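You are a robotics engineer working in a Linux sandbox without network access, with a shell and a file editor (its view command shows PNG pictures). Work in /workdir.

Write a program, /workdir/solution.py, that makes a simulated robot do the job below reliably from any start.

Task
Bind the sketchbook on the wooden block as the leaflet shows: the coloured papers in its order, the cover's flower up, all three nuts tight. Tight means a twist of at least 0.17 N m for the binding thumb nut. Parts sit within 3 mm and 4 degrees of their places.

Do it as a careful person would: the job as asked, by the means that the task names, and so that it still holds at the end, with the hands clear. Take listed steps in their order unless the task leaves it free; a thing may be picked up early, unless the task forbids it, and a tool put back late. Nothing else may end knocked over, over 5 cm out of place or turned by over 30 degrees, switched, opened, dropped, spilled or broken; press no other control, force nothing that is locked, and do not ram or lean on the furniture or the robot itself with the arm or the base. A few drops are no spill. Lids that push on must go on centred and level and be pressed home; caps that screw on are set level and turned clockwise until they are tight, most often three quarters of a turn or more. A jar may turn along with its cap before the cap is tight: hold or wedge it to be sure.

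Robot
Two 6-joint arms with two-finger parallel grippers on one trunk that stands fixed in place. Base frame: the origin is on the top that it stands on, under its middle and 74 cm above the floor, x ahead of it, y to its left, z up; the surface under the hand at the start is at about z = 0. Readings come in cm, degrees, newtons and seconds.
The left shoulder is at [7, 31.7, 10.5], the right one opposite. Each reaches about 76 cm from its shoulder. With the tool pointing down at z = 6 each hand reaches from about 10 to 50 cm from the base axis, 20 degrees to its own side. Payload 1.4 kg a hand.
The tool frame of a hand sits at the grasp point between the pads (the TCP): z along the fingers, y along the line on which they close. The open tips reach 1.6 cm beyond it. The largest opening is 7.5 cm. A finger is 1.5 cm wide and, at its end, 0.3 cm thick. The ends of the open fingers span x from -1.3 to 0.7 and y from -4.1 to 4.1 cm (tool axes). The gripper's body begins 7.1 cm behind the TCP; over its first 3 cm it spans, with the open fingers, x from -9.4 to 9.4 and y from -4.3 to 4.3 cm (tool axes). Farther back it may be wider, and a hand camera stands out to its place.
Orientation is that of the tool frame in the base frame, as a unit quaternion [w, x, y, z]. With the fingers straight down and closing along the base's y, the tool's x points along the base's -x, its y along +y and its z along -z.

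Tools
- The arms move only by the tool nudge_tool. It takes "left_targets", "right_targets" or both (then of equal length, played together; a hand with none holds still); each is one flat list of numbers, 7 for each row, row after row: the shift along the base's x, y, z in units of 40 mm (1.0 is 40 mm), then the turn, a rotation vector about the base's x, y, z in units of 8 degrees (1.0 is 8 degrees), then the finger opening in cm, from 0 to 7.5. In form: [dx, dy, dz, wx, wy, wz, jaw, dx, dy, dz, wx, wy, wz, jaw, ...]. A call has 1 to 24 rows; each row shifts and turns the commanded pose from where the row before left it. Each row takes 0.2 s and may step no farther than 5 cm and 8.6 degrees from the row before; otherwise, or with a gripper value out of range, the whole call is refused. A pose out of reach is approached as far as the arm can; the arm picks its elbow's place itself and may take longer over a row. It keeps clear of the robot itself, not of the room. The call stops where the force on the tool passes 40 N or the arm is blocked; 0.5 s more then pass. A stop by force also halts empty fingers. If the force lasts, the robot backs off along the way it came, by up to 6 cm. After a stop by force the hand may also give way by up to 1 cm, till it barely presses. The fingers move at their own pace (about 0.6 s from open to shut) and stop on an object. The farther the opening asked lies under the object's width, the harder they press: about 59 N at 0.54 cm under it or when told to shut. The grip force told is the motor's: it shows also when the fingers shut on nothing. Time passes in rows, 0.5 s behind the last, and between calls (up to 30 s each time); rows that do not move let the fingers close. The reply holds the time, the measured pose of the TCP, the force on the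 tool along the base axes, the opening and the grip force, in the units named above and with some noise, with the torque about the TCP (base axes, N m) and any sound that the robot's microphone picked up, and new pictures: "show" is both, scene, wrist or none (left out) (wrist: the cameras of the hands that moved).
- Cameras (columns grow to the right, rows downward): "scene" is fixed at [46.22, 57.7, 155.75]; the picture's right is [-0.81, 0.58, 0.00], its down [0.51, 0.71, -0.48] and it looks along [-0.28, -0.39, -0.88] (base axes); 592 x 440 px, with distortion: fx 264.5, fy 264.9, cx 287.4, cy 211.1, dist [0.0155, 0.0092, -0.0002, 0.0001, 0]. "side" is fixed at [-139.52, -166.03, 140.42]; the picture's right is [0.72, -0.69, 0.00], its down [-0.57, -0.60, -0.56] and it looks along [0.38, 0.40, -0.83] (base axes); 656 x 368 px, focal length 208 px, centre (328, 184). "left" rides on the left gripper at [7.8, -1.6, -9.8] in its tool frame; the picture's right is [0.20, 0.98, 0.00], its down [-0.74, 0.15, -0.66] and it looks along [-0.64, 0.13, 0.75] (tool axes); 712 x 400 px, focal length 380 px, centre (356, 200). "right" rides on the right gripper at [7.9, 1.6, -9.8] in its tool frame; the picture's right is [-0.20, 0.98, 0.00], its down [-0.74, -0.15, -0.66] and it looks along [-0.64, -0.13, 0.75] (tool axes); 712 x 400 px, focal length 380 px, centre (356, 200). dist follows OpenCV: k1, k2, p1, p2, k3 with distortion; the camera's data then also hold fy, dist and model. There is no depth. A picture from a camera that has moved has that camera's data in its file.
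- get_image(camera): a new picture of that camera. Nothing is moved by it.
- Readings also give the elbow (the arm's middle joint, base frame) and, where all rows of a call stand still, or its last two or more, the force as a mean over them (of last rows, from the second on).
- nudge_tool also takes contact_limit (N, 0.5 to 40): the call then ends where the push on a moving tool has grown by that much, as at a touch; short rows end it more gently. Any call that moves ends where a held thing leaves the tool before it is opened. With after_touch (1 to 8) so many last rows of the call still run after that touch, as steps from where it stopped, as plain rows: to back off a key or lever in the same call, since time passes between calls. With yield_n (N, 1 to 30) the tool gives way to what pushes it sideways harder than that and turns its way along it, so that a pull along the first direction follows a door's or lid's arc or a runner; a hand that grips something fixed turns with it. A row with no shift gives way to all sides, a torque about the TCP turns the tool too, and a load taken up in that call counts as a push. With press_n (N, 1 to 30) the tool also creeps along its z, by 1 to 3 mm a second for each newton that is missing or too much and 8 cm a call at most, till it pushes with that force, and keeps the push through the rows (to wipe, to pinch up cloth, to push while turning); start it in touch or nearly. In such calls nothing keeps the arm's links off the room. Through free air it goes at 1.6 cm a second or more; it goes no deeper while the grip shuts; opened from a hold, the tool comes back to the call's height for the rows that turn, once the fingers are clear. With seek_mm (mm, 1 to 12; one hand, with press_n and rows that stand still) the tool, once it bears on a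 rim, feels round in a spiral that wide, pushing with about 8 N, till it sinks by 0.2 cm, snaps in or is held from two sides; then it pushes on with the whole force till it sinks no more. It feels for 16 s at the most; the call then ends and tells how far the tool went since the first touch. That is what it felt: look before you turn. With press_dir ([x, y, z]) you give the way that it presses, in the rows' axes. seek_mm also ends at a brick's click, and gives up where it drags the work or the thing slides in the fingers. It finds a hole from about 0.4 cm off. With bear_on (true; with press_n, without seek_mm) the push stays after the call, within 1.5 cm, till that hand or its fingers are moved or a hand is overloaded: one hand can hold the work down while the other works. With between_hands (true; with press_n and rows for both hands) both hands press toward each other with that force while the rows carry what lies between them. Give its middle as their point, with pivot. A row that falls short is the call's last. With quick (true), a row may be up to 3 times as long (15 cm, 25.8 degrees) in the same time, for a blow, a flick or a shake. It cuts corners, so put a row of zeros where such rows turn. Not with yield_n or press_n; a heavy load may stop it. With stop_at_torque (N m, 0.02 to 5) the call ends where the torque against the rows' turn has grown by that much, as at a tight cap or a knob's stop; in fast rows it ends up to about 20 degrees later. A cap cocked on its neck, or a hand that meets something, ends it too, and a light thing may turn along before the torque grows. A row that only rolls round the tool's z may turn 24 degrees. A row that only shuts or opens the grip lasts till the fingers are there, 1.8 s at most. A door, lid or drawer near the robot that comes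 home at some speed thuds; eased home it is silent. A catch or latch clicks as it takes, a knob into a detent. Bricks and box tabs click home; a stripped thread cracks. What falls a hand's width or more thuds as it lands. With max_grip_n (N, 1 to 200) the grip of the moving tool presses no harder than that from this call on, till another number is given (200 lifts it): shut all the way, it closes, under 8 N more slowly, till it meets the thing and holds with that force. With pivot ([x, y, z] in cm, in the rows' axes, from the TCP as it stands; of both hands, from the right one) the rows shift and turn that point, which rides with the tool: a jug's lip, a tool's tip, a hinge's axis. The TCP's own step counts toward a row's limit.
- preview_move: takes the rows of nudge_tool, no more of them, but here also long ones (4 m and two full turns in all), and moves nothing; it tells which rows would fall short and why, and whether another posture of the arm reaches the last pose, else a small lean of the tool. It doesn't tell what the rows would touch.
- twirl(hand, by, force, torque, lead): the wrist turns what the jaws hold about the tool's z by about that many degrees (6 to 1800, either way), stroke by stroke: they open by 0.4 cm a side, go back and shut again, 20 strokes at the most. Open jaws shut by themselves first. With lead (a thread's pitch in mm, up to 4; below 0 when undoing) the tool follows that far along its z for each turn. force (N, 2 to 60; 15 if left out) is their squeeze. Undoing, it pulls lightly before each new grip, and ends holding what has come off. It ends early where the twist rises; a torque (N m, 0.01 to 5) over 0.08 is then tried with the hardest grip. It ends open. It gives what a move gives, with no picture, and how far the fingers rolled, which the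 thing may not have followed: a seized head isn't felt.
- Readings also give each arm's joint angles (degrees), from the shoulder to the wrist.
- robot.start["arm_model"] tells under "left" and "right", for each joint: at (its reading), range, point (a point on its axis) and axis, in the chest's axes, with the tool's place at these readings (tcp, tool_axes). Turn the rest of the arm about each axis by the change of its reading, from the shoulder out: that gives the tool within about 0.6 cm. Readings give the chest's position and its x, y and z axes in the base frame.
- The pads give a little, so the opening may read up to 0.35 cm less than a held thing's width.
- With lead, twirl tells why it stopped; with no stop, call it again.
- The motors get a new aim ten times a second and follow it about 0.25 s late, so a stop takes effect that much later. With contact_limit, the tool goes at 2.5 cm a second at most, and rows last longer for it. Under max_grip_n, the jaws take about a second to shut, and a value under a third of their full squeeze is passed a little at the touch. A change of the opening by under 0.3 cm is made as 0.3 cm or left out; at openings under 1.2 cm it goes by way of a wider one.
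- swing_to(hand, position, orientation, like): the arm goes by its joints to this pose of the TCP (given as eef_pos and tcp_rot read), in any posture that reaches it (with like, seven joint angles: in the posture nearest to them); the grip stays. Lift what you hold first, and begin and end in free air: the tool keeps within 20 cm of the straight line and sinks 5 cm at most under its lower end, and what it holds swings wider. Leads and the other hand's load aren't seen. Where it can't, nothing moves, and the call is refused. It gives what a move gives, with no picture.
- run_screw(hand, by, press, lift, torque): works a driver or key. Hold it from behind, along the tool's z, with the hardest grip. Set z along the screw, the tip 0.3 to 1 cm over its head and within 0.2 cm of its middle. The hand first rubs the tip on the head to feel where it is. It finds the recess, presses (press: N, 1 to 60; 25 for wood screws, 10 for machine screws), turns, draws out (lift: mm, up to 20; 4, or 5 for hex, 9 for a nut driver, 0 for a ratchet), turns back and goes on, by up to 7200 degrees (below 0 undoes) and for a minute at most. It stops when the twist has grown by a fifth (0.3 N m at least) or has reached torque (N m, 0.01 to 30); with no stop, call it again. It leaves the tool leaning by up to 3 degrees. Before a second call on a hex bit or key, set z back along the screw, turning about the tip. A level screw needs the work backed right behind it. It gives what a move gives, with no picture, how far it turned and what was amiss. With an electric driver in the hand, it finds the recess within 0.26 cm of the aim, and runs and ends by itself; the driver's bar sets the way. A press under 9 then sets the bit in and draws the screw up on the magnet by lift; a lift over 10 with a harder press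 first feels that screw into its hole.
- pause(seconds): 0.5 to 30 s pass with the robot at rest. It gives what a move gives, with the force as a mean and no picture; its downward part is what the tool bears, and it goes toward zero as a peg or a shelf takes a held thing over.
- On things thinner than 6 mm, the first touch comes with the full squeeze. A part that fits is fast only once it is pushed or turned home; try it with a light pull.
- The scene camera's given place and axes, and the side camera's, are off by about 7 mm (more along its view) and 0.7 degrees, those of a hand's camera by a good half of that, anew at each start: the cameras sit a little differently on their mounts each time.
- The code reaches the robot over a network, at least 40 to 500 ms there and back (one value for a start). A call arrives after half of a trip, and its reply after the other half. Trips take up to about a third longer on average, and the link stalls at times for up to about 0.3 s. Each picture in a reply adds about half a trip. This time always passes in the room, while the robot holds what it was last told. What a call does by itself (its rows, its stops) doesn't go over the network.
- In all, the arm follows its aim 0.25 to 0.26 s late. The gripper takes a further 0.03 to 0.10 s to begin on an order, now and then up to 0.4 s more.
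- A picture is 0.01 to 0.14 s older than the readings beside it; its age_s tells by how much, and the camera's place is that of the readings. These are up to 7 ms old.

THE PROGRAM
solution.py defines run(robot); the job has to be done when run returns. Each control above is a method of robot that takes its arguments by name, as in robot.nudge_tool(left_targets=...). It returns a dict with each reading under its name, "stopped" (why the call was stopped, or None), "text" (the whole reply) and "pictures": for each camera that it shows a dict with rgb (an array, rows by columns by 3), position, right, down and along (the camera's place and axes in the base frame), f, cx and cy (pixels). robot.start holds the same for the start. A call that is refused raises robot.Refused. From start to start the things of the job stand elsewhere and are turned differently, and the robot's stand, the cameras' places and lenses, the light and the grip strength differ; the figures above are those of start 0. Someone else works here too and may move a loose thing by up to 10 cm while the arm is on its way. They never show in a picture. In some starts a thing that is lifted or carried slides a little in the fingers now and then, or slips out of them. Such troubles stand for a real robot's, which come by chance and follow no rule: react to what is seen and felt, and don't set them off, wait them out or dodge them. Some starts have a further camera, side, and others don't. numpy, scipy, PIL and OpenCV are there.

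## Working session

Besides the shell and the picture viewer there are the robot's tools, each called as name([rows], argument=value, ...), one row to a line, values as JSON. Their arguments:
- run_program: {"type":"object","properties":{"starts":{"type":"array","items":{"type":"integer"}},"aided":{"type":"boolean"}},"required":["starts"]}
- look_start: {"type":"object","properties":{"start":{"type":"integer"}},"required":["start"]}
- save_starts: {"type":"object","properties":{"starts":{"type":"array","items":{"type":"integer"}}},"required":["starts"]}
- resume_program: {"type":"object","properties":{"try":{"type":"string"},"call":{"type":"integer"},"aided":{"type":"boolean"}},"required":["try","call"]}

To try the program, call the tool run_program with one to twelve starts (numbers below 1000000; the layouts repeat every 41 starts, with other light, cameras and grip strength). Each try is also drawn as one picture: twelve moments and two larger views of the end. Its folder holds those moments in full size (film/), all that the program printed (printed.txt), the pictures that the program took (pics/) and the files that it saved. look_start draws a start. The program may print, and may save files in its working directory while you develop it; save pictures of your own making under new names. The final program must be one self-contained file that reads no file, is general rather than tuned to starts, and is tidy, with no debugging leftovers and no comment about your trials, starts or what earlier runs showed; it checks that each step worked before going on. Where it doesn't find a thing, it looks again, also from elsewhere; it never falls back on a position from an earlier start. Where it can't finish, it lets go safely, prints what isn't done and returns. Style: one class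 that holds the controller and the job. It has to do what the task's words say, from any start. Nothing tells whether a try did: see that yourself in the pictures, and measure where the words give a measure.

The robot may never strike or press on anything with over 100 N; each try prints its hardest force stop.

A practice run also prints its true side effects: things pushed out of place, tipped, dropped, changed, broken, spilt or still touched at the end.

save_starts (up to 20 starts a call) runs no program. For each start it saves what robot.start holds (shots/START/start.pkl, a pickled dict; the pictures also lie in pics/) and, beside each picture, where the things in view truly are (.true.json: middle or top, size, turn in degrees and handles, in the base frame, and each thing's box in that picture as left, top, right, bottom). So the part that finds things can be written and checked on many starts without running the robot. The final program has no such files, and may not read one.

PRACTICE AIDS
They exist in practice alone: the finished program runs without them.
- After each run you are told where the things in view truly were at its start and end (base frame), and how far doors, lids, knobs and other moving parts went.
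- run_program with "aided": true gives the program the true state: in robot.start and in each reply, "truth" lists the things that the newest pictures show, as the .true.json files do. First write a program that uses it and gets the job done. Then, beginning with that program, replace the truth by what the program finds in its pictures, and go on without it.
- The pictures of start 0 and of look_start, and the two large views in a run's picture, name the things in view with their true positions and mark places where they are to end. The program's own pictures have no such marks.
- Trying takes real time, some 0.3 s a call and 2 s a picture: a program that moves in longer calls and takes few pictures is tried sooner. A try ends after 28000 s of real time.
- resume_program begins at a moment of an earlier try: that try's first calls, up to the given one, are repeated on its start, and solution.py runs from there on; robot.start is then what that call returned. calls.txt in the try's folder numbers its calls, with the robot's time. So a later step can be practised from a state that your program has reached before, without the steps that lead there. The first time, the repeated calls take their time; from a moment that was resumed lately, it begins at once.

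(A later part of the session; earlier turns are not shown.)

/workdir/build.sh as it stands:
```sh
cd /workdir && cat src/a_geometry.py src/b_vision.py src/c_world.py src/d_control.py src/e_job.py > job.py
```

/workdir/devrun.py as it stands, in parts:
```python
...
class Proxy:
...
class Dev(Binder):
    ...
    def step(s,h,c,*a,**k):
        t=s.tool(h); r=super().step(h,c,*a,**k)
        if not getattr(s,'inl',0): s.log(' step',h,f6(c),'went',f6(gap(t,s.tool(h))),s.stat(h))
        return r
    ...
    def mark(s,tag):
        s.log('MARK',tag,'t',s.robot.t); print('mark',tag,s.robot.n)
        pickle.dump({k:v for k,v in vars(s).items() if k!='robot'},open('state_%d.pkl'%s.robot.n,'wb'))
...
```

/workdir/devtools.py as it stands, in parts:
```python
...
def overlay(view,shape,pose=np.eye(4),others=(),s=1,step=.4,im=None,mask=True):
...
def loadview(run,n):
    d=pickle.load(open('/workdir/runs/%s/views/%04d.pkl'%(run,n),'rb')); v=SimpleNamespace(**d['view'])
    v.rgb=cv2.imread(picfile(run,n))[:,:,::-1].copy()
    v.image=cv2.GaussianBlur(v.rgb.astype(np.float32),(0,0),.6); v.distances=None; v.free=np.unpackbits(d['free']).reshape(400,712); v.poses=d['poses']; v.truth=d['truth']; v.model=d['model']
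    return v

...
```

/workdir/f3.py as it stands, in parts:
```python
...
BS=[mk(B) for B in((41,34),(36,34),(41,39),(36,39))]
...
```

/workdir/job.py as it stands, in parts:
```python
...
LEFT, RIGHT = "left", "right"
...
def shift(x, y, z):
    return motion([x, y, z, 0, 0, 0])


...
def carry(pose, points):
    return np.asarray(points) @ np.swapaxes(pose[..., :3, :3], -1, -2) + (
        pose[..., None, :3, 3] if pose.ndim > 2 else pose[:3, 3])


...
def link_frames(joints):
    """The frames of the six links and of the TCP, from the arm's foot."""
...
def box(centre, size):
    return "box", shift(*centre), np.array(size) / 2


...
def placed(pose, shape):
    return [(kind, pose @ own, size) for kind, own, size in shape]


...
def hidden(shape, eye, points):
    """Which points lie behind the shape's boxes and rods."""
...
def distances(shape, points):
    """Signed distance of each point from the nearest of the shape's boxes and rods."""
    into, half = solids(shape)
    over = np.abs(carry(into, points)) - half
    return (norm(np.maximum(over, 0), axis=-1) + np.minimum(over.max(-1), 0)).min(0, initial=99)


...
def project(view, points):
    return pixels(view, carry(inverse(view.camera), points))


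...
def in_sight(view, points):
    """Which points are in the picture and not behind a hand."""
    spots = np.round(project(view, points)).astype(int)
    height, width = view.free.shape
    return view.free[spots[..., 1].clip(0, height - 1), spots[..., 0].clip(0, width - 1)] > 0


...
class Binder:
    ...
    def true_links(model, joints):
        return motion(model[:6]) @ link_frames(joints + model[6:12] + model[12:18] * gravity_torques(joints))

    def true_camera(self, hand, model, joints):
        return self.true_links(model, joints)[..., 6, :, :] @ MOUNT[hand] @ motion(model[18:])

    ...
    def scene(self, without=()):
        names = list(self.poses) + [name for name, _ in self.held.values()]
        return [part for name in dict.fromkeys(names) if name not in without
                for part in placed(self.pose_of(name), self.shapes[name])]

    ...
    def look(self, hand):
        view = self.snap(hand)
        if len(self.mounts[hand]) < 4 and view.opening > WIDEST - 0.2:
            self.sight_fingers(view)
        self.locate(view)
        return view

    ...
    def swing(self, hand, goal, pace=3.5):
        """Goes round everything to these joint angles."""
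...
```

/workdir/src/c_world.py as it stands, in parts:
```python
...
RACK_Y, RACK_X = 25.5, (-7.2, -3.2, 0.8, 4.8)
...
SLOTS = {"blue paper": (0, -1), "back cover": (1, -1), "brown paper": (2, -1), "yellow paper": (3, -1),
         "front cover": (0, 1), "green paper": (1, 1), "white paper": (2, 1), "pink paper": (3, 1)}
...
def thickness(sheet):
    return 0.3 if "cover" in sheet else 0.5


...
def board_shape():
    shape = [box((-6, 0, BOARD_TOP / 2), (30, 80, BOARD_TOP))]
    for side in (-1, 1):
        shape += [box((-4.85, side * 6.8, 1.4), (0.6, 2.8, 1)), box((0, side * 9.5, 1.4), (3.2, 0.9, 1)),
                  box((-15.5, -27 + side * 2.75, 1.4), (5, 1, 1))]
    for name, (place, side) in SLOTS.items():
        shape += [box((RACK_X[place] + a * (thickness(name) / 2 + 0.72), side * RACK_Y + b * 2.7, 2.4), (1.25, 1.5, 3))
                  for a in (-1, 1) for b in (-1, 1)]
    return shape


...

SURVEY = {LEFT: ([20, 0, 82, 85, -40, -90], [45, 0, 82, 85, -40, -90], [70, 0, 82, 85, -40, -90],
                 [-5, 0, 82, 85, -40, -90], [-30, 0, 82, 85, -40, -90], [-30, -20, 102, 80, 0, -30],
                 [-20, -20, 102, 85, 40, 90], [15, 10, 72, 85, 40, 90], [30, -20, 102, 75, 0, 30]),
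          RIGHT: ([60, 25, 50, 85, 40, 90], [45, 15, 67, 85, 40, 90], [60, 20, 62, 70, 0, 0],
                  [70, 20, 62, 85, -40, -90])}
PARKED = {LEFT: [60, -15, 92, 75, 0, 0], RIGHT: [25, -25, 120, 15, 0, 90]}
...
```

```bash
cd /workdir; R=$(ls -d runs/* | tail -1); echo $R; cut -c1-330 $R/dev.log | grep -v -E "sight bar|locate" | sed -E 's/\[-11.2[^y]*y-48 t0//; s/\[-20.8[^y]*y28 t0//' | tail -90
```

```text
runs/014_start2
 71  jaws left 4.2 F[ 0.  0. -1.] T[ 0.01 -0.02 -0.01] w4.18 g 0.1
 71  route left 0 vias to [ 10. -14. 125.  59.  -1.   9.] 0.0s
 73 sight nut0 0.98 58 at [-14.18 -0.20 1.45 | -0.89 1.12 0.01] d [0.02 -0.00 -0.05 | -0.89 1.12 0.01] truth   [-14.2  -0.2   1.5] y-8 t0
 77  line left [-14.64  -0.15   4.92] err [-0.00 -0.01 -0.01 | 0.05 0.14 0.23] F[-0.  0. -1.] T[ 0.   -0.02  0.04] w4.18 room 36
 78 sight nut0 0.86 51 at [-14.19 -0.21 1.46 | -1.44 1.87 0.01] d [-0.01 -0.01 0.01 | -0.56 0.76 -0.00] truth   [-14.2  -0.2   1.5] y-8 t0
 81  line left [-14.37  -0.18   2.75] err [-0.02 -0.03 -0.05 | -0.00 0.17 -0.08] F[-2. -1. -0.] T[ 0.04 -0.02  0.05] w4.18 room 41
 82  jaws left 0 F[ 0.  0. -0.] T[-0.01 -0.02  0.01] w2.29 g 20.7
 83  step left [0.00 0.00 4.00 | 0.00 0.00 0.00] went [0.13 0.01 3.86 | 0.01 0.01 -0.11] F[ 0.  0. -1.] T[ 0.01 -0.05  0.  ] w2.29
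 83 MARK held t 142.9
 83  route left 1 vias to [  9.  23.  72.  79.   7. -67.] 0.1s
 85 sight nut0 0.97 65 at [2.80 0.06 12.94 | -0.68 0.17 74.73] d [0.01 -0.02 -0.05 | -0.42 0.05 -0.00] truth   [ 2.8  0.1 12.9] y66 t2
 86  step left [-0.07 -0.07 -1.33 | 0.58 0.26 0.29] went [-0.24 -0.07 -1.27 | 0.59 0.71 0.46] F[-1. -0.  0.] T[-0.02  0.01 -0.02] w2.29
 87 sight nut0 0.93 63 at [2.54 0.05 11.69 | 0.31 0.01 75.17] d [-0.02 0.04 0.03 | 0.22 -0.27 -0.00] truth   [ 2.5  0.  11.7] y67 t2
 88  step left [0.12 -0.03 -0.05 | -0.15 -0.13 -0.13] went [0.05 -0.10 -0.13 | -0.08 -0.07 -0.09] F[2. 1. 2.] T[-0.03  0.02 -0.01] w2.29
 89 sight nut0 0.94 64 at [2.59 -0.05 11.48 | 0.07 -0.05 75.08] d [0.01 -0.01 -0.03 | -0.07 -0.19 -0.00] truth   [ 2.6 -0.1 11.5] y67 t2
 90  step left [0.08 0.04 0.09 | -0.05 0.00 -0.06] went [0.19 0.06 0.17 | 0.19 -0.42 -0.03] F[-3. -1. -2.] T[ 0.01 -0.02  0.  ] w2.29
 91 sight nut0 0.88 60 at [2.81 -0.03 11.72 | -0.15 -0.55 75.01] d [0.02 0.00 0.02 | -0.10 0.01 -0.00] truth   [ 2.8 -0.1 11.7] y67 t2
 91 MARK above t 152.8
 92  step left [0.00 0.00 -0.80 | 0.00 0.00 0.00] went [-0.05 0.08 -0.85 | -0.20 0.42 0.03] F[0. 0. 1.] T[-0.07  0.04 -0.04] w2.29
 93 sight nut0 0.96 65 at [2.72 -0.01 10.83 | -0.85 1.08 74.91] d [-0.01 0.02 -0.03 | -1.29 0.39 -0.00] truth   [ 2.7 -0.1 10.9] y66 t0
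 93 MARK down t 156.1
 94 arc -150 went [-0.07 0.32 -0.06 | -0.16 -0.32 -149.56] at [ 2.68  0.09 12.02] F[ 3. -1.  5.] T[-0.02  0.03  0.05] w2.27 22.2
 95  jaws left 3.4 F[0. 0. 0.] T[-0.02  0.02  0.02] w3.37 g 0.0
 96 sight nut0 0.84 98 at [2.71 -0.14 10.75 | 0.46 1.82 -74.64] d [-0.08 -0.07 -0.05 | 1.71 1.00 -0.01] truth   [ 2.7  0.  10.8] y-84 t0
 97 arc 150 went [0.15 -0.22 -0.12 | -0.52 0.52 149.48] at [ 2.79 -0.08 11.8 ] F[3. 1. 1.] T[-0.02 -0.01 -0.05] w3.37 0.1
 99  line left [ 2.75 -0.22 12.07] err [0.00 0.06 0.20 | 0.06 -0.11 -0.12] F[-3. -0. -2.] T[-0.04 -0.03  0.01] w3.37 room 12
100  jaws left 0 F[-1. -0.  1.] T[-0.04 -0.01 -0.03] w2.18 g 20.9
101 arc -150 went [-0.07 0.30 -0.06 | 0.23 -0.13 -149.43] at [ 2.63  0.18 12.12] F[3. 0. 2.] T[0.14 0.   0.06] w2.18 21.0
102  jaws left 3.4 F[-0. -0. -1.] T[-0.02  0.    0.01] w3.37 g 0.3
103 sight nut0 0.80 93 at [2.70 -0.10 10.75 | 1.18 1.59 -74.64] d [-0.09 -0.03 -0.06 | 2.11 0.42 -0.01] truth   [ 2.7  0.1 10.8] y127 t0
104 arc 150 went [0.14 -0.47 0.16 | -0.43 0.13 149.33] at [ 2.78 -0.3  12.27] F[-3.  1. -1.] T[-0.03 -0.01 -0.04] w3.37 0.0
106  line left [ 2.75 -0.22 12.07] err [-0.03 0.01 -0.09 | 0.24 0.13 0.28] F[ 0. -0. -0.] T[-0.02  0.04  0.01] w3.37 room 12
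107  jaws left 0 F[2. 0. 1.] T[ 0.02 -0.01  0.  ] w2.31 g 21.9
108 arc -150 went [0.03 0.56 0.00 | -0.73 -0.30 -149.38] at [ 2.73  0.34 12.  ] F[3. 1. 1.] T[-0.01 -0.02  0.07] w2.27 22.3
109  jaws left 3.4 F[ 1. -0.  0.] T[-0.01  0.03  0.04] w3.37 g 0.2
110 sight nut0 0.84 97 at [2.69 -0.08 10.72 | 0.94 1.63 -74.64] d [-0.10 -0.01 -0.09 | 1.96 0.59 -0.01] truth   [ 2.7  0.  10.7] y-18 t0
111 arc 150 went [0.04 -0.53 0.15 | -0.02 0.16 149.41] at [ 2.75 -0.25 12.14] F[-2. -0. -2.] T[ 0.03 -0.02  0.  ] w3.37 0.0
113  line left [ 2.75 -0.22 12.07] err [-0.01 0.06 -0.02 | 0.13 -0.15 0.31] F[-3. -1. -1.] T[ 0.02 -0.03  0.02] w3.37 room 13
114  jaws left 0 F[3. 1. 4.] T[ 0.02 -0.03  0.  ] w2.31 g 21.3
115 arc -150 went [-0.10 0.41 -0.03 | 0.60 0.21 -149.72] at [ 2.62  0.23 12.04] F[3. 1. 2.] T[0.05 0.01 0.04] w2.31 21.5
116  jaws left 3.4 F[ 3. -0.  1.] T[ 0.   -0.01  0.02] w3.41 g 0.2
117 sight nut0 0.82 95 at [2.69 -0.07 10.68 | 1.15 1.42 -74.64] d [-0.10 0.00 -0.13 | 2.00 0.31 -0.00] truth   [ 2.7  0.1 10.7] y-168 t0
118 arc 150 went [0.25 -0.74 -0.09 | -0.23 -0.11 149.43] at [ 2.79 -0.45 11.89] F[4. 1. 1.] T[-0.02  0.04  0.  ] w3.41 0.1
120  line left [ 2.75 -0.22 12.07] err [-0.03 0.02 0.10 | 0.00 -0.14 0.17] F[4. 0. 2.] T[0.   0.04 0.01] w3.41 room 12
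121  jaws left 0 F[3. 1. 3.] T[0.01 0.03 0.03] w2.16 g 23.0
122 arc -150 went [-0.08 0.67 -0.02 | 0.25 -0.02 -149.66] at [ 2.63  0.46 12.28] F[4. 1. 2.] T[0.08 0.02 0.04] w2.16 22.2
123  jaws left 3.4 F[2. 1. 0.] T[0.07 0.01 0.04] w3.37 g 0.1
124 sight nut0 0.84 98 at [2.71 -0.07 10.62 | 1.00 1.48 -74.64] d [-0.08 0.00 -0.18 | 1.92 0.44 -0.01] truth   [ 2.7  0.  10.6] y38 t0
125 arc 150 went [0.35 -0.98 -0.00 | -0.49 0.07 149.32] at [ 2.87 -0.55 12.19] F[ 0.  0. -2.] T[-0.01 -0.05 -0.08] w3.37 0.0
127  line left [ 2.75 -0.22 12.07] err [-0.12 0.00 -0.16 | 0.03 0.28 0.07] F[4. 1. 1.] T[-0.04  0.02  0.06] w3.37 room 12
128  jaws left 0 F[ 1. -0.  2.] T[0.02 0.01 0.01] w2.29 g 21.2
129 arc -150 went [-0.13 0.54 -0.03 | 0.58 0.81 -149.57] at [ 2.58  0.37 12.02] F[4. 1. 4.] T[0.   0.05 0.05] w2.27 20.8
130  jaws left 3.4 F[-0. -0. -1.] T[-0.03  0.    0.01] w3.37 g 0.0
131 sight nut0 0.87 101 at [2.70 -0.04 10.60 | 1.16 1.32 -74.64] d [-0.09 0.02 -0.21 | 1.95 0.23 -0.00] truth   [ 2.7  0.  10.6] y-110 t0
132 arc 150 went [0.09 -1.04 -0.04 | -0.99 -0.91 148.98] at [ 2.69 -0.67 12.04] F[3. 0. 1.] T[-0.04  0.01 -0.05] w3.37 0.0
133  line left [ 2.75 -0.22 12.07] err [-0.04 0.01 -0.01 | 0.08 -0.08 0.14] F[-3. -2. -2.] T[ 0.02 -0.03 -0.02] w3.37 room 13
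134  jaws left 0 F[3. 0. 4.] T[0.03 0.02 0.01] w2.31 g 21.9
135 arc -150 went [-0.11 0.56 -0.05 | 0.29 0.67 -149.56] at [ 2.58  0.37 12.02] F[-4. -0. -0.] T[ 0.09 -0.02  0.01] w2.29 21.7
136  jaws left 3.4 F[2. 0. 1.] T[0.01 0.02 0.04] w3.39 g 0.0
137 sight nut0 0.85 99 at [2.70 -0.05 10.55 | 0.62 1.81 -74.64] d [-0.09 0.02 -0.25 | 1.83 0.90 -0.01] truth   [ 2.7  0.  10.6] y100 t0
138 arc 150 went [0.19 -0.99 0.05 | -0.76 -0.42 149.46] at [ 2.79 -0.6  12.01] F[ 4. -0.  1.] T[ 0.03 -0.04  0.  ] w3.39 0.0
140  line left [ 2.75 -0.22 12.07] err [-0.18 0.02 -0.06 | 0.12 0.40 -0.07] F[1. 0. 1.] T[-0.02  0.05  0.  ] w3.39 room 12
141  jaws left 0 F[-1. -1.  0.] T[-0.03 -0.03  0.  ] w2.18 g 22.0
142 arc -150 went [0.05 0.61 0.00 | 0.05 0.31 -149.68] at [ 2.67  0.45 12.03] F[2. 1. 1.] T[0.05 0.01 0.02] w2.18 22.2
143  jaws left 3.4 F[2. 1. 1.] T[0.   0.04 0.01] w3.37 g 0.1
144 sight nut0 0.87 101 at [2.71 -0.03 10.52 | 1.07 1.82 -74.64] d [-0.08 0.04 -0.29 | 2.17 0.65 -0.01] truth   [ 2.7  0.  10.5] y-51 t0
145 arc 150 went [0.30 -0.96 0.03 | -0.09 -0.39 149.08] at [ 2.86 -0.59 11.97] F[ 1.  0. -1.] T[ 0.01 -0.02 -0.01] w3.37 0.1
146  line left [ 2.75 -0.22 12.07] err [0.01 -0.02 -0.05 | 0.05 0.22 -0.07] F[-0.  0. -0.] T[0.01 0.01 0.01] w3.37 room 12
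147  jaws left 0 F[-2. -1. -0.] T[-0.01 -0.04  0.01] w2.27 g 20.4
148 arc -150 went [-0.16 0.62 0.01 | 0.32 0.66 -149.49] at [ 2.57  0.42 12.03] F[3. 2. 0.] T[0.   0.01 0.06] w2.27 19.9
149  jaws left 3.4 F[-0. -0. -0.] T[-0.01  0.   -0.02] w3.37 g 0.3
150 sight nut0 0.86 100 at [2.69 -0.02 10.51 | 1.21 1.54 -74.64] d [-0.11 0.04 -0.30 | 2.11 0.37 -0.01] truth   [ 2.7 -0.1 10.5] y161 t0
151 arc 150 went [0.06 -1.22 0.15 | -0.63 -0.82 148.90] at [ 2.65 -0.76 12.19] F[ 3. -0.  1.] T[-0.03  0.   -0.04] w3.37 0.1
153  line left [ 2.75 -0.22 12.07] err [0.03 0.08 -0.07 | -0.02 0.31 0.32] F[-2. -1. -0.] T[ 0.01  0.   -0.01] w3.37 room 12
154  jaws left 0 F[-3. -0.  0.] T[-0.02  0.    0.04] w2.31 g 21.0
```

```bash
cd /workdir && ls shots/1 shots/1/pics | head -20; cat > g9.py <<'E'
import json,glob,numpy as np,pickle
out={}
for s in range(41):
    T={}
    for f in glob.glob('shots/%d/pics/*.true.json'%s):
        d=json.load(open(f)); d=d if isinstance(d,list) else d.get('things',d)
        for t in d: T[(t['name'],tuple(t['centre']))]=t
    B=[np.array(t['centre'][:2]+[0]) for t in T.values() if t['name']=='binding block'][0]
    nuts=[(np.array(t['centre'])-B,t['tilt']) for t in T.values() if 'nut' in t['name']]; bar=[(np.array(t['centre'])-B,t['yaw'],t['tilt']) for t in T.values() if t['name']=='post bar']
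    out[s]=(B,nuts,bar)
    print(s,B[:2].astype(int),'bar',*['%.0f,%.0f,%.1f y%.0f t%.0f'%(*p,y,t) for p,y,t in bar],'| nuts',*['(%.0f,%.0f,%.1f%s)'%(*p,' t%d'%t if t else '') for p,t in nuts], [t['name'] for t in T.values() if not any(k in t['name'] for k in('paper','cover','nut','bar','strip','binding','shirt'))])
pickle.dump(out,open('layouts.pkl','wb'))
E
python g9.py
```

```text
shots/1:
pics
start.pkl

shots/1/pics:
000_left.json
000_left.png
000_left.true.json
000_right.json
000_right.png
000_right.true.json
000_scene.json
000_scene.png
000_scene.true.json
0 [41 34] bar -12,25,3.5 y89 t0 | nuts (-16,-3,1.5) (1,13,1.5) []
1 [41 34] bar -21,35,3.5 y166 t0 | nuts (-15,17,1.5) []
2 [41 34] bar -19,32,3.5 y-132 t0 | nuts (-11,-13,1.5) (-21,-5,1.5) (-14,-0,1.5) []
3 [41 34] bar -10,7,3.5 y99 t0 | nuts []
4 [36 39] bar -18,23,3.5 y121 t0 | nuts (-10,36,1.5) (-16,-8,1.5) []
5 [41 34] bar -22,30,3.3 y-36 t7 | nuts []
6 [41 34] bar -10,25,3.5 y93 t0 | nuts (-22,5,0.8 t26) (-20,-31,1.5) []
7 [41 34] bar -14,32,3.5 y45 t0 | nuts (-25,9,0.6) (-15,-2,1.5) []
8 [41 34] bar -15,-3,3.5 y157 t0 | nuts (-7,14,1.5) (-9,6,1.5) []
9 [41 34] bar -16,34,3.5 y92 t0 | nuts (-21,25,1.5) (-10,11,1.5) []
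10 [41 39] bar -14,8,3.5 y-8 t0 | nuts (-14,24,1.5) ['paint box', 'paint kit board']
11 [41 34] bar -18,22,3.5 y95 t0 | nuts (-14,5,1.5) (-19,2,1.5) (-11,-21,1.5) []
12 [41 34] bar -19,25,3.5 y139 t0 | nuts (-22,15,1.1 t52) (3,13,1.5) []
13 [36 34] bar 8,10,3.5 y-95 t0 | nuts (-18,29,1.5) (-25,8,0.6) (-11,-28,1.5) []
14 [36 34] bar -17,25,3.5 y-79 t0 | nuts (-22,11,0.6) (-22,-5,0.9 t31) []
15 [41 34] bar -17,22,3.5 y-34 t0 | nuts (-13,5,1.5) (-17,-2,1.5) (-10,-4,1.5) []
16 [41 34] bar -17,30,3.5 y-45 t0 | nuts (-13,20,1.5) (-15,15,1.5) []
17 [36 39] bar -22,33,3.3 y-123 t10 | nuts (-22,14,0.8 t23) (-12,-5,1.5) []
18 [36 39] bar -16,21,3.5 y12 t0 | nuts (-18,6,1.5) ['pantograph kit board']
19 [41 34] bar -13,17,3.5 y110 t0 | nuts []
20 [41 34] bar -15,24,3.5 y-64 t0 | nuts (-22,21,0.8 t22) []
21 [41 34] bar -26,20,0.6 y101 t96 | nuts (-14,9,1.5) (-13,-2,1.5) []
22 [41 34] bar -11,14,3.5 y172 t0 | nuts (-13,-4,1.5) []
23 [36 39] bar -18,15,3.5 y-177 t0 | nuts (-15,-7,1.5) (-10,-36,1.5) []
24 [36 34] bar | nuts (-22,8,1.1 t57) (-11,6,1.5) []
25 [41 34] bar -15,32,3.5 y41 t0 | nuts (-10,6,1.5) (-20,6,1.5) (-14,1,1.5) []
26 [41 34] bar -21,31,3.5 y158 t0 | nuts (-16,22,1.5) (-18,6,1.5) []
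27 [41 34] bar -19,34,3.5 y-13 t0 | nuts []
28 [36 39] bar -20,14,3.5 y-63 t0 | nuts (-20,26,1.5) (-18,4,1.5) (-4,12,1.5) []
29 [41 34] bar -14,24,3.5 y-112 t0 | nuts (-13,12,1.5) ['paint box']
30 [41 39] bar -19,29,3.5 y143 t0 | nuts (-20,13,1.5) (-22,-6,0.6) []
31 [41 34] bar -14,8,3.5 y-35 t0 | nuts (4,15,1.5) (-22,-1,0.8 t24) (-4,13,1.5) []
32 [41 34] bar -19,35,3.5 y4 t0 | nuts (-14,8,1.5) []
33 [41 34] bar -20,31,3.5 y-16 t0 | nuts []
34 [41 34] bar -20,23,3.5 y68 t0 | nuts (-13,-4,1.5) (-24,-13,0.6) (-10,10,1.5) []
35 [41 34] bar -16,9,3.5 y98 t0 | nuts []
36 [41 34] bar -17,34,3.5 y-81 t0 | nuts []
37 [41 34] bar -20,29,3.5 y17 t0 | nuts (-26,0,0.6) (-13,3,1.5) []
38 [36 34] bar | nuts (6,12,1.5) ['paint kit board', 'paint box', 'white drawing board']
39 [41 34] bar -20,18,3.5 y164 t0 | nuts (-8,9,1.5) []
40 [41 34] bar -18,18,3.5 y-17 t0 | nuts (-22,1,0.6) []
```

```bash
cd /workdir && cat > g10.py <<'E'
from f4 import *
b=BS[0]; ims=[]
for n in (446,499):
    v=loadview('011_start2',n); b.poses=v.poses; ims.append(overlay(v,b.scene(['strip'] if n==499 else ['front cover']),step=.5,s=1))
for n in (4,8,11,13):
    fs=sorted(int(f[:4]) for f in os.listdir('runs/009_start10/views'))
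    v=loadview('009_start10',fs[{4:0,8:3,11:4,13:6}[n]]); b.poses=v.poses; ims.append(overlay(v,b.scene(),step=.5,s=1))
cv2.imwrite('m.png',np.vstack([np.hstack(ims[i:i+2]) for i in (0,2,4)]))
E
python g10.py
```

```text
(no output)
```

View /workdir/m.png

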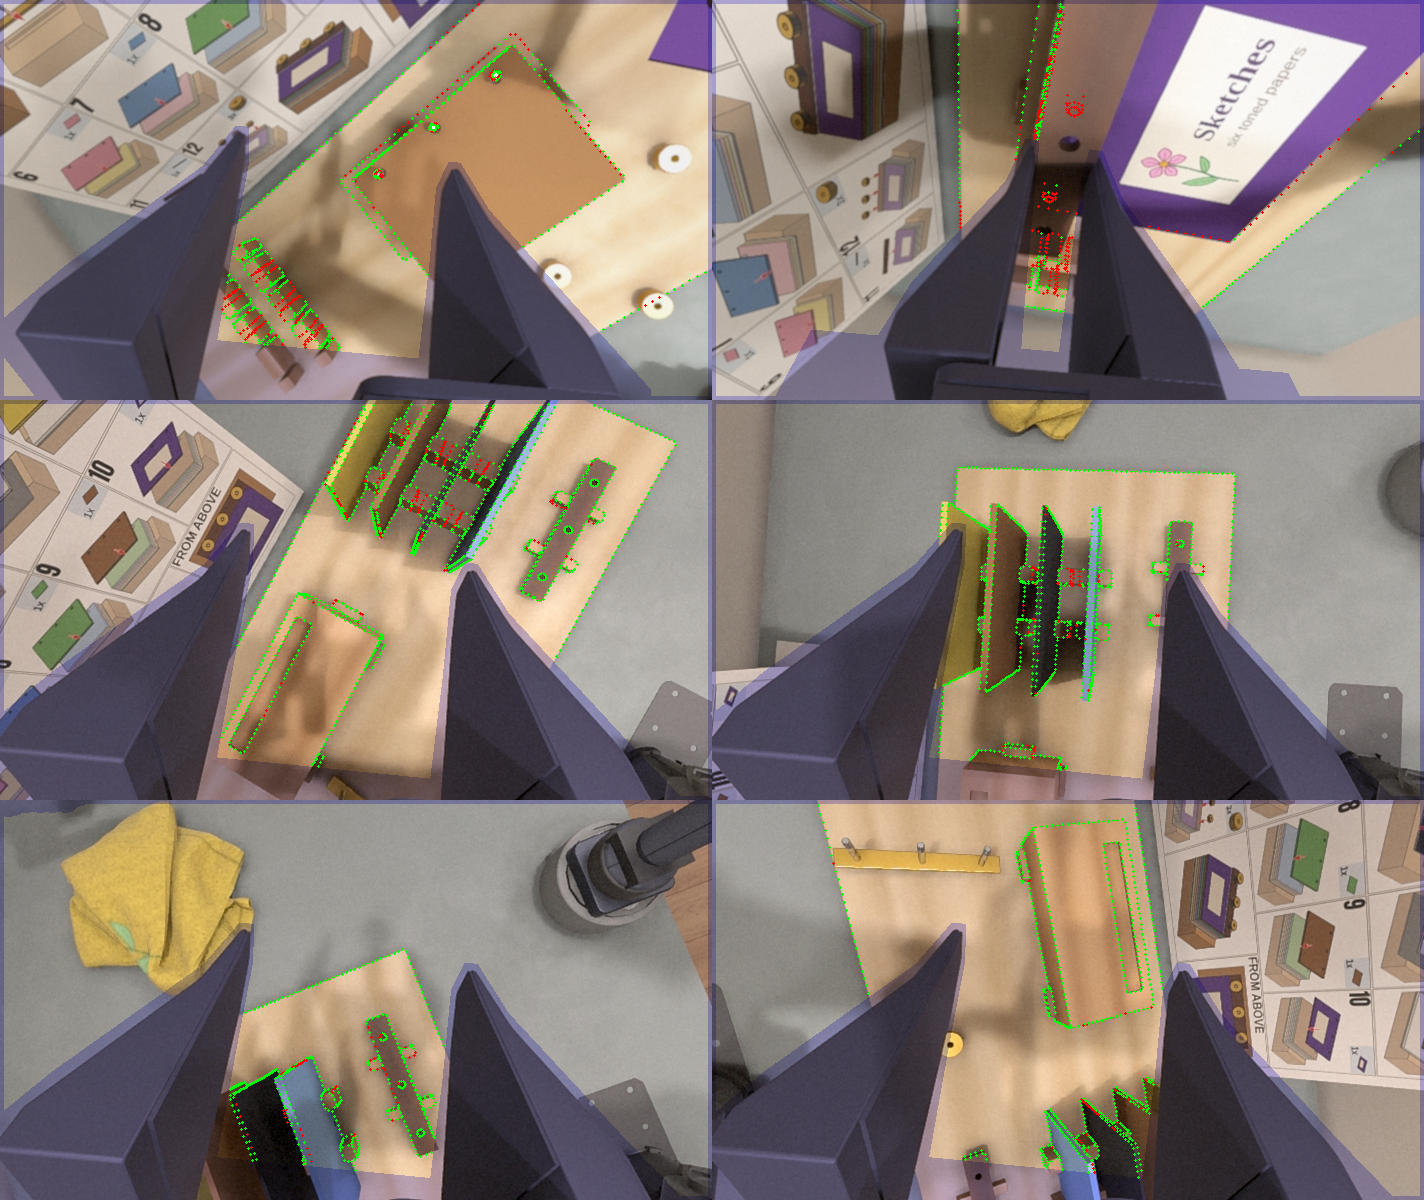

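```bash
cd /workdir && python - <<'E'
def sub(f,a,b):
    s=open(f).read(); assert a in s,(f,a); open(f,'w').write(s.replace(a,b))
sub('src/c_world.py','''    for name, (place, side) in SLOTS.items():
        shape += [box((RACK_X[place] + a * (thickness(name) / 2 + 0.72), side * RACK_Y + b * 2.7, 2.4), (1.25, 1.5, 3))
                  for a in (-1, 1) for b in (-1, 1)]
''','''        faces = sorted(RACK_X[place] + a * (thickness(name) / 2 + 0.1)
                       for name, (place, rack) in SLOTS.items() if rack == side for a in (-1, 1))
        ends = np.reshape([faces[0] - 1.25, *faces, faces[-1] + 1.25], (-1, 2))
        shape += [box(((a + b) / 2, side * RACK_Y + y, 2.4), (b - a, 1.5, 3)) for a, b in ends for y in (-2.7, 2.7)]
''')
E
sh build.sh; cat > g10.py <<'E'
from f4 import *
b=BS[0]; ims=[]
for n,c in ((446,(0,-25,2)),(423,(0,25,2)),(479,(-3,-25,2)),(377,(0,-25,2))):
    v=loadview('011_start2',n); b.poses=v.poses; im=overlay(v,b.scene(['front cover'] if n==446 else []),step=.4,s=3,mask=False); u=(project(v,np.array(c,float))*3).astype(int); u=np.clip(u,[350,250],[712*3-350,1200-250]); ims.append(im[u[1]-250:u[1]+250,u[0]-350:u[0]+350])
cv2.imwrite('m.png',np.vstack([np.hstack(ims[i:i+2]) for i in (0,2)]))
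E
python g10.py
```

```text
(no output)
```

View /workdir/m.png

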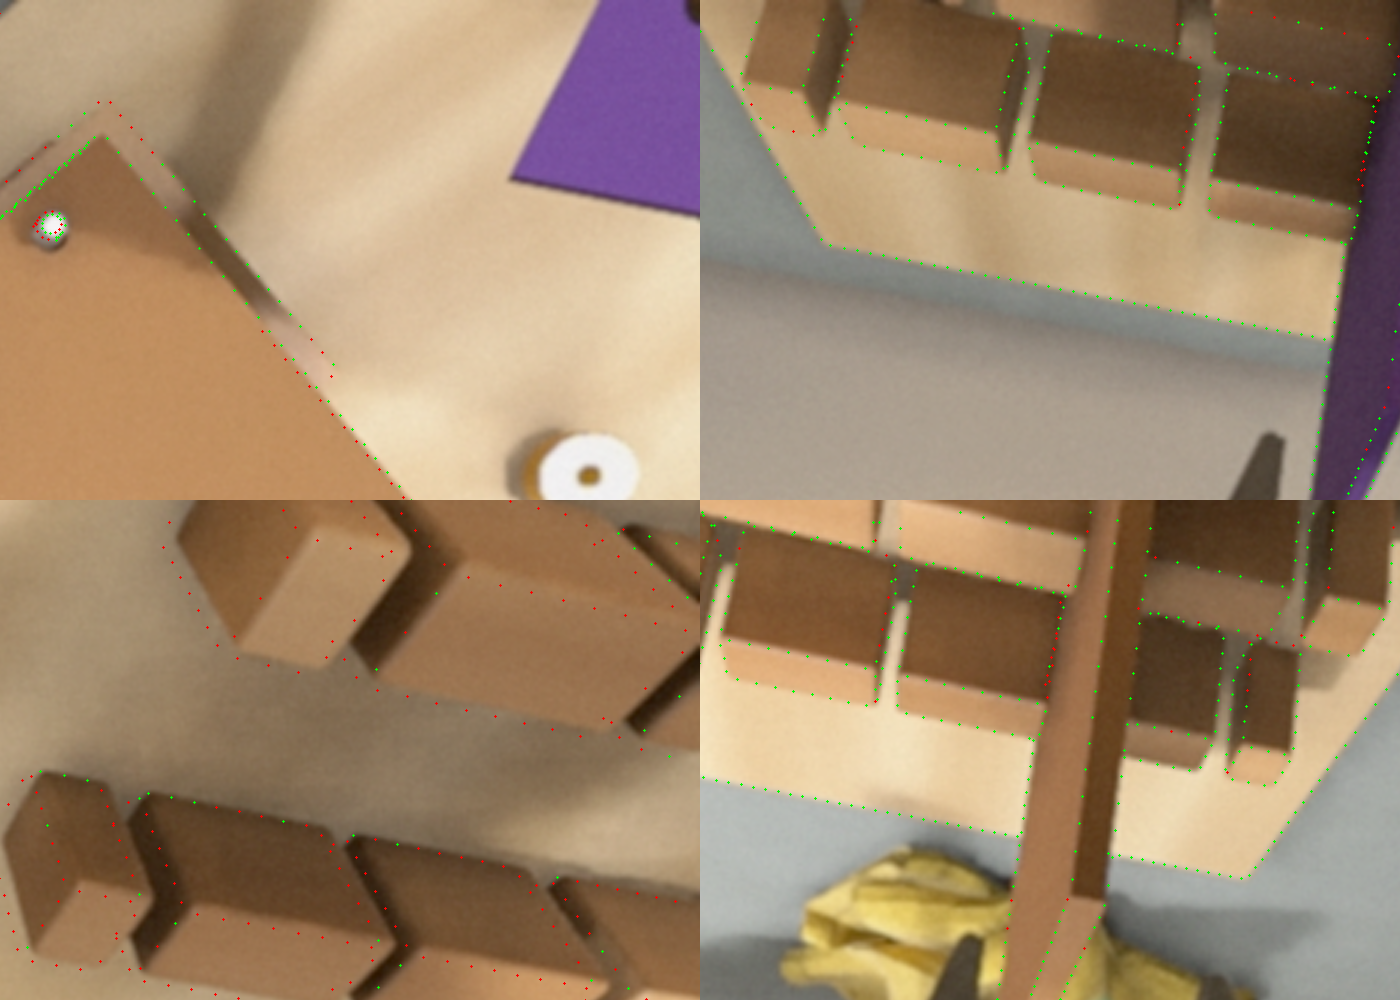

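```bash
cd /workdir && cat > g11.py <<'E'
from f4 import *
v=loadview('009_start10',int(sorted(os.listdir('runs/009_start10/views'))[0][:4]))
X,Y=np.meshgrid(np.arange(-32,13,1.),np.arange(-46,47,1.),indexing='ij'); P=np.stack([X,Y,1.8+0*X],-1).reshape(-1,3)
def cover(b,qs,stack=False):
    n=np.zeros(len(P)); sc=[p for nm in b.poses for p in placed(b.poses[nm],b.shapes[nm])]
    for q in qs:
        v.camera=b.true_camera(LEFT,b.model[LEFT],np.array(q,float)); ok=np.all([in_sight(v,P+d) for d in((1,1,0),(-1,-1,0),(1,-1,0),(-1,1,0))],0)&(carry(inverse(v.camera),P)[:,2]>1)
        ok[ok]=~hidden(sc,v.camera[:3,3],P[ok]); n+=ok
    return n.reshape(X.shape)
if __name__=='__main__':
  for b in BS[:4:3]:
    n=cover(b,SURVEY[LEFT])
    for i in range(0,45,2): print('%3d'%X[i,0],''.join(str(int(k)) if k else '.' for k in n[i,::-1]))
    print()
  for q in SURVEY[LEFT]: c=BS[0].true_camera(LEFT,BS[0].model[LEFT],np.array(q,float)); print(q,c[:3,3],c[:3,2])
E
python g11.py
```

```text
-32 ....................................................2232222222221222222222222222222222211111.
-30 ..........................................11111...112222222222222221112222222222222222211111.
-28 ......................1121111.....111111111111...11122232222122222222221111111222222222111111
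-26 ..............1111111112222233111111111111111...111122222222221222222222222111222222222111111
-24 .........11111111111122222223322222111111111...1111122222222222112222222222222222222222111111
-22 ..........111111111122222222233222222222111...11111222222122222221122222222333333322222111111
-20 ..........11111111122222222223333222222222..1111111222222122222222111223333333333333222111111
-18 ...........111111122222222222344333222111..11222111222222212222222232222333333333332222111111
-16 ............1111222222222223344443322111..122222222333322322222333...............322222111111
-14 .............11222222222233334433222221.13222222222444444443443333333323333333333222222111111
-12 ...111111111112222222233333223333322221343333333334555555554455555555444333333332222222111111
-10 111111111111223333334443333223333332234455444444445655555554446555555555544333322222222111111
 -8 11111111111222233..3332.333334444445566666554444445666665555446655543.3433.133333322222111111
 -6 221111111111.......111..111134444555666666666665556777776666555553333.1322..2111333332211...1
 -4 22222221211111112..2232.33444556666752.................24666655554333.1222..11112222222111112
 -2 2222222222..............11114666667652.................23566655543311..111.........2221111222
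  0 22221122111111111..1111.12245666666652.................23566655553332.1222..11111111121112222
  2 211112222222...............25666766652.................235655544321..............11111.112222
  4 1112222221...............1124566766652.................23566444421111..1............11..22222
  6 112222222222...............145556555522222222222233333344444433321...............11111..11222
  8 12222222221..............1123344444443333332333334433222223333222111...............111.111122
 10 222222221..............1112233444344433333322221112211222233333221111......11111111111.122222
 12 32222222333322222222233333444343334444443332221112222233333333332111.....11111111111111112222

-32 .........................................................332222222222222222222222222221111111
-30 ..........................................................23223222222222222222222222222222221
-28 .........................................................123222222212222222222222222222222221
-26 ....................................................1...1223222222222211122222222222222222221
-24 ...............................111.........111111111...11222322212222222221111122222222222221
-22 .......................11111222211.1111111111111111...111222222222122222222222111111222222221
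-20 ...............11111111111122222233221111111111111..11111222212222211222222222222111222222221
-18 ..............11111111111122222223332222221111111..111112222222222222112222222222233322222221
-16 ...............111111111122222222233222222222221..1111112222221222...............333333332221
-14 ................1111111222222222223343322222211..11111112222222122222222112333333333333322221
-12 ................111111222222222223444333321111..122222222222222122222233322223333333333222221
-10 .................111122222222223334444222221..12222222223334444223222222222112222222222222221
 -8 .........11........111..112233333333333222211233322222344444444434221.1111.111111233322222221
 -6 .......1111........222..223322222233333222223433344444345555555533332.1333..23233333222222221
 -4 ....111............122..24443333334441.................34565555543341.2222.122222233222222221
 -2 12111..........11..111..22244333334431.................34566666654432.1333..2333332333333332.
  0 111111111.....111..112..23444444445531.................34677766554443.1333..22233222333322221
  2 1111111111.................24444445532.................24577775444222..222..11121122212222221
  4 111111......11111..111..11333444445532.................23577777555443.1222..22222211111222211
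  6 11111111112.................3335445533444444444443333334567777643311.............111122222211
  8 11111111..................2334443455455555555555544444344566666554332222222221111111112222211
 10 111111112222222222222222233444444455666677777644444444455566666544222222222211111111111222211
 12 111111222222222222222222344444444455555555544344334444555666544333311111111.....1111122222211

[20, 0, 82, 85, -40, -90] [-3.86 -7.36 42.  ] [ 0.09  0.04 -1.  ]
[45, 0, 82, 85, -40, -90] [-5.36  6.1  42.  ] [ 0.06  0.07 -1.  ]
[70, 0, 82, 85, -40, -90] [-12.4   17.68  42.  ] [ 0.02  0.09 -1.  ]
[-5, 0, 82, 85, -40, -90] [ -8.2 -20.2  42. ] [ 0.09  0.   -1.  ]
[-30, 0, 82, 85, -40, -90] [-17.55 -30.    42.  ] [ 0.09 -0.04 -1.  ]
[-30, -20, 102, 80, 0, -30] [-28.83 -16.28  28.08] [ 0.82  0.03 -0.57]
[-20, -20, 102, 85, 40, 90] [-15.35   3.54  39.67] [ 0.33 -0.13 -0.94]
[15, 10, 72, 85, 40, 90] [-10.08  16.96  40.86] [ 0.34  0.08 -0.94]
[30, -20, 102, 75, 0, 30] [-27.45   5.8   27.08] [ 0.86  0.26 -0.45]
```

```bash
cd /workdir && cat > g12.py <<'E'
from g11 import *
rng=np.random.default_rng(0)
X,Y=np.meshgrid(np.arange(-28,10,2.),np.arange(-38,42,2.),indexing='ij'); P=np.stack([X,Y,1.8+0*X],-1).reshape(-1,3)
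SC=BS[0].scene(['bar']) if 'bar' in BS[0].poses else BS[0].scene()
def cov(q):
    out=[]
    for b in BS:
        q=np.array(q,float); L=b.true_links(b.model[LEFT],q); v.camera=L[6]@MOUNT[LEFT]; eye=v.camera[:3,3]
        ok=np.all([in_sight(v,P+d) for d in((1.3,1.3,0),(-1.3,-1.3,0),(1.3,-1.3,0),(-1.3,1.3,0))],0)&(carry(inverse(v.camera),P)[:,2]>1)&(norm(P-eye,axis=1)<50)&((eye-P)[:,2]/norm(P-eye,axis=1)>.65)
        arm=[('box',L[1]@shift(0,0,12),np.array([4,4,16.])),('box',shift(*L[0][:2,3],5),np.array([5,5,6.]))]
        if ok.any(): ok[ok]=~hidden(SC+arm,eye,P[ok])
        out.append(ok)
    return np.array(out)
W=np.array([(norm(P[:,:2]-b.model[LEFT][:2],axis=1)>8.5)&(distances(SC[1:],P)>1.3)&(distances(SC[1:],P+[0,0,3])>1.3)&~((np.abs(np.abs(P[:,1])-25.5)<8)&(P[:,0]>-8)&(P[:,0]<6)) for b in BS])
Q=np.round(rng.uniform([-70,-35,50,50,-60,-105],[100,25,130,85,60,105],(6000,6))/5)*5
L=link_frames(Q); T=L[:,6]; C=T@MOUNT[LEFT]; ok=(T[:,2,3]+10.5>21)&(C[:,2,3]+10.5>24)&(C[:,2,2]<-.75)&(T[:,0,3]<34)&(norm(T[:,:2,3],axis=1)>14)&(norm(C[:,:2,3],axis=1)>12)
Q=Q[ok]; print(len(Q)); Q=Q[:900]; CV=np.array([cov(q) for q in Q])
base=[SURVEY[LEFT][i] for i in (0,1,2,3,7,6)]; n=sum(cov(q).astype(int) for q in base)
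f=lambda n:((np.minimum(n,1)*3+np.minimum(n,2))*W).sum((-1,-2))
for k in range(6):
    print('seen once %.3f twice %.3f'%((n>0)[W].mean(),(n>1)[W].mean()))
    i=f(n+CV).argmax(); n=n+CV[i]; c=BS[0].true_camera(LEFT,BS[0].model[LEFT],Q[i]); print(Q[i],c[:3,3].round(),c[:3,2],link_frames(Q[i])[6,:3,3].round())
for b in (0,3):
    for r,w in zip(n[b].reshape(X.shape),W[b].reshape(X.shape)): print(''.join(str(k) if j else ' ' for k,j in zip(r[::-1],w[::-1])))
E
time python g12.py
```

```text
274
seen once 0.770 twice 0.468
[100.  20.  70.  85. -50. -85.] [-28.  34.  39.] [ 0.15  0.04 -0.99] [ 9. 39. 16.]
seen once 0.906 twice 0.549
[ 80.  -5.  80.  85. -20. -65.] [-18.  15.  38.] [-0.26  0.51 -0.82] [14. 25. 17.]
seen once 0.934 twice 0.680
[ 90. -20. 110.  80. -35. -65.] [-21.  11.  35.] [-0.09  0.32 -0.94] [13. 19. 12.]
seen once 0.953 twice 0.734
[-30.  10.  70.  80. -20. -95.] [-11. -34.  38.] [ 0.29  0.22 -0.93] [ 27. -27.  16.]
seen once 0.961 twice 0.821
[  55.   20.   60.   80.  -30. -100.] [-1. 21. 40.] [-0.07  0.17 -0.98] [34. 27. 17.]
seen once 0.978 twice 0.840
[  60.   10.   80.   75.  -35. -100.] [-5. 21. 37.] [-0.05  0.05 -1.  ] [30. 25. 14.]
22233331123221122333     332333322222211
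2222344334443222433411233233233333222211
2233444344444323433313222233323333322211
2233344345544554434233232233322333332211
2223366655546544443233232212332233333221
22455576555565443434432322122232    3221
443555765456654333344223222222        21
444567766566554433433223332122        22
44457666665555433444334544433333 23 3222
4443566766545434355554455433433  2 32222
433         54457665555664333         22
3332        5455  66555  5444        222
232         566           555         22
1212        666           554        112
312         667           444         22
3331        667           554        122
331         667           533         12
3330        56653432223344222        122
3311111111124344433233322222111000000102
122223332211121111100        21111111111
122223333211222111101        22211111111
1222223332112321111023      212222111111
122222333333432222233311  32332333332222
1222223443344442223334112233333233333222
12222334434444544443332322222332    3322
222223334555545555444323222212        32
322223556655556554433343332212        32
33343455766555665434354333222122 32 3333
4433323354545666443334322333321  1 12222
344         66654442533324433         33
3211        5565  34445  5544        332
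223         345           444         22
3321        445           555        322
211         656           555         22
1101        556           563        122
110         566           675         22
1210        46556666665556764        122
1111121112344456777777655544443222222222
real	0m1.909s
user	0m1.997s
sys	0m0.082s
```

```bash
cd /workdir && python - <<'E'
def sub(f,a,b):
    s=open(f).read(); assert a in s,(f,a); open(f,'w').write(s.replace(a,b))
s=open('src/c_world.py').read(); i=s.index('SURVEY = {LEFT'); j=s.index('          RIGHT: ([60, 25')
s=s[:i]+'''SURVEY = {LEFT: ([20, 0, 82, 85, -40, -90], [45, 0, 82, 85, -40, -90], [70, 0, 82, 85, -40, -90],
                 [100, 20, 70, 85, -50, -85], [90, -20, 110, 80, -35, -65], [80, -5, 80, 85, -20, -65],
                 [-5, 0, 82, 85, -40, -90], [-30, 10, 70, 80, -20, -95], [-30, -20, 102, 80, 0, -30],
                 [-20, -20, 102, 85, 40, 90], [15, 10, 72, 85, 40, 90], [30, -20, 102, 75, 0, 30]),
'''+s[j:]
open('src/c_world.py','w').write(s)
E
sh build.sh; cat > solution.py <<'E'
import sys; sys.path.insert(0,'/workdir')
from devrun import *
def run(robot):
    s=Dev(Proxy(robot))
    try:
        s.step(LEFT, np.array([0, 0, 4.0, 0, 0, 0]))
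        for posture in SURVEY[LEFT]:
            s.swing(LEFT, posture); s.look(LEFT)
        s.mark('survey'); print(time.process_time())
    except Exception: traceback.print_exc(limit=-2,file=sys.stdout)
E
(for i in $(seq 1 30); do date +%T; top -bn1 | sed -n '3,4p;8,9p'; sleep 10; done > top.log 2>&1 &)
```

```text
(no output)
```

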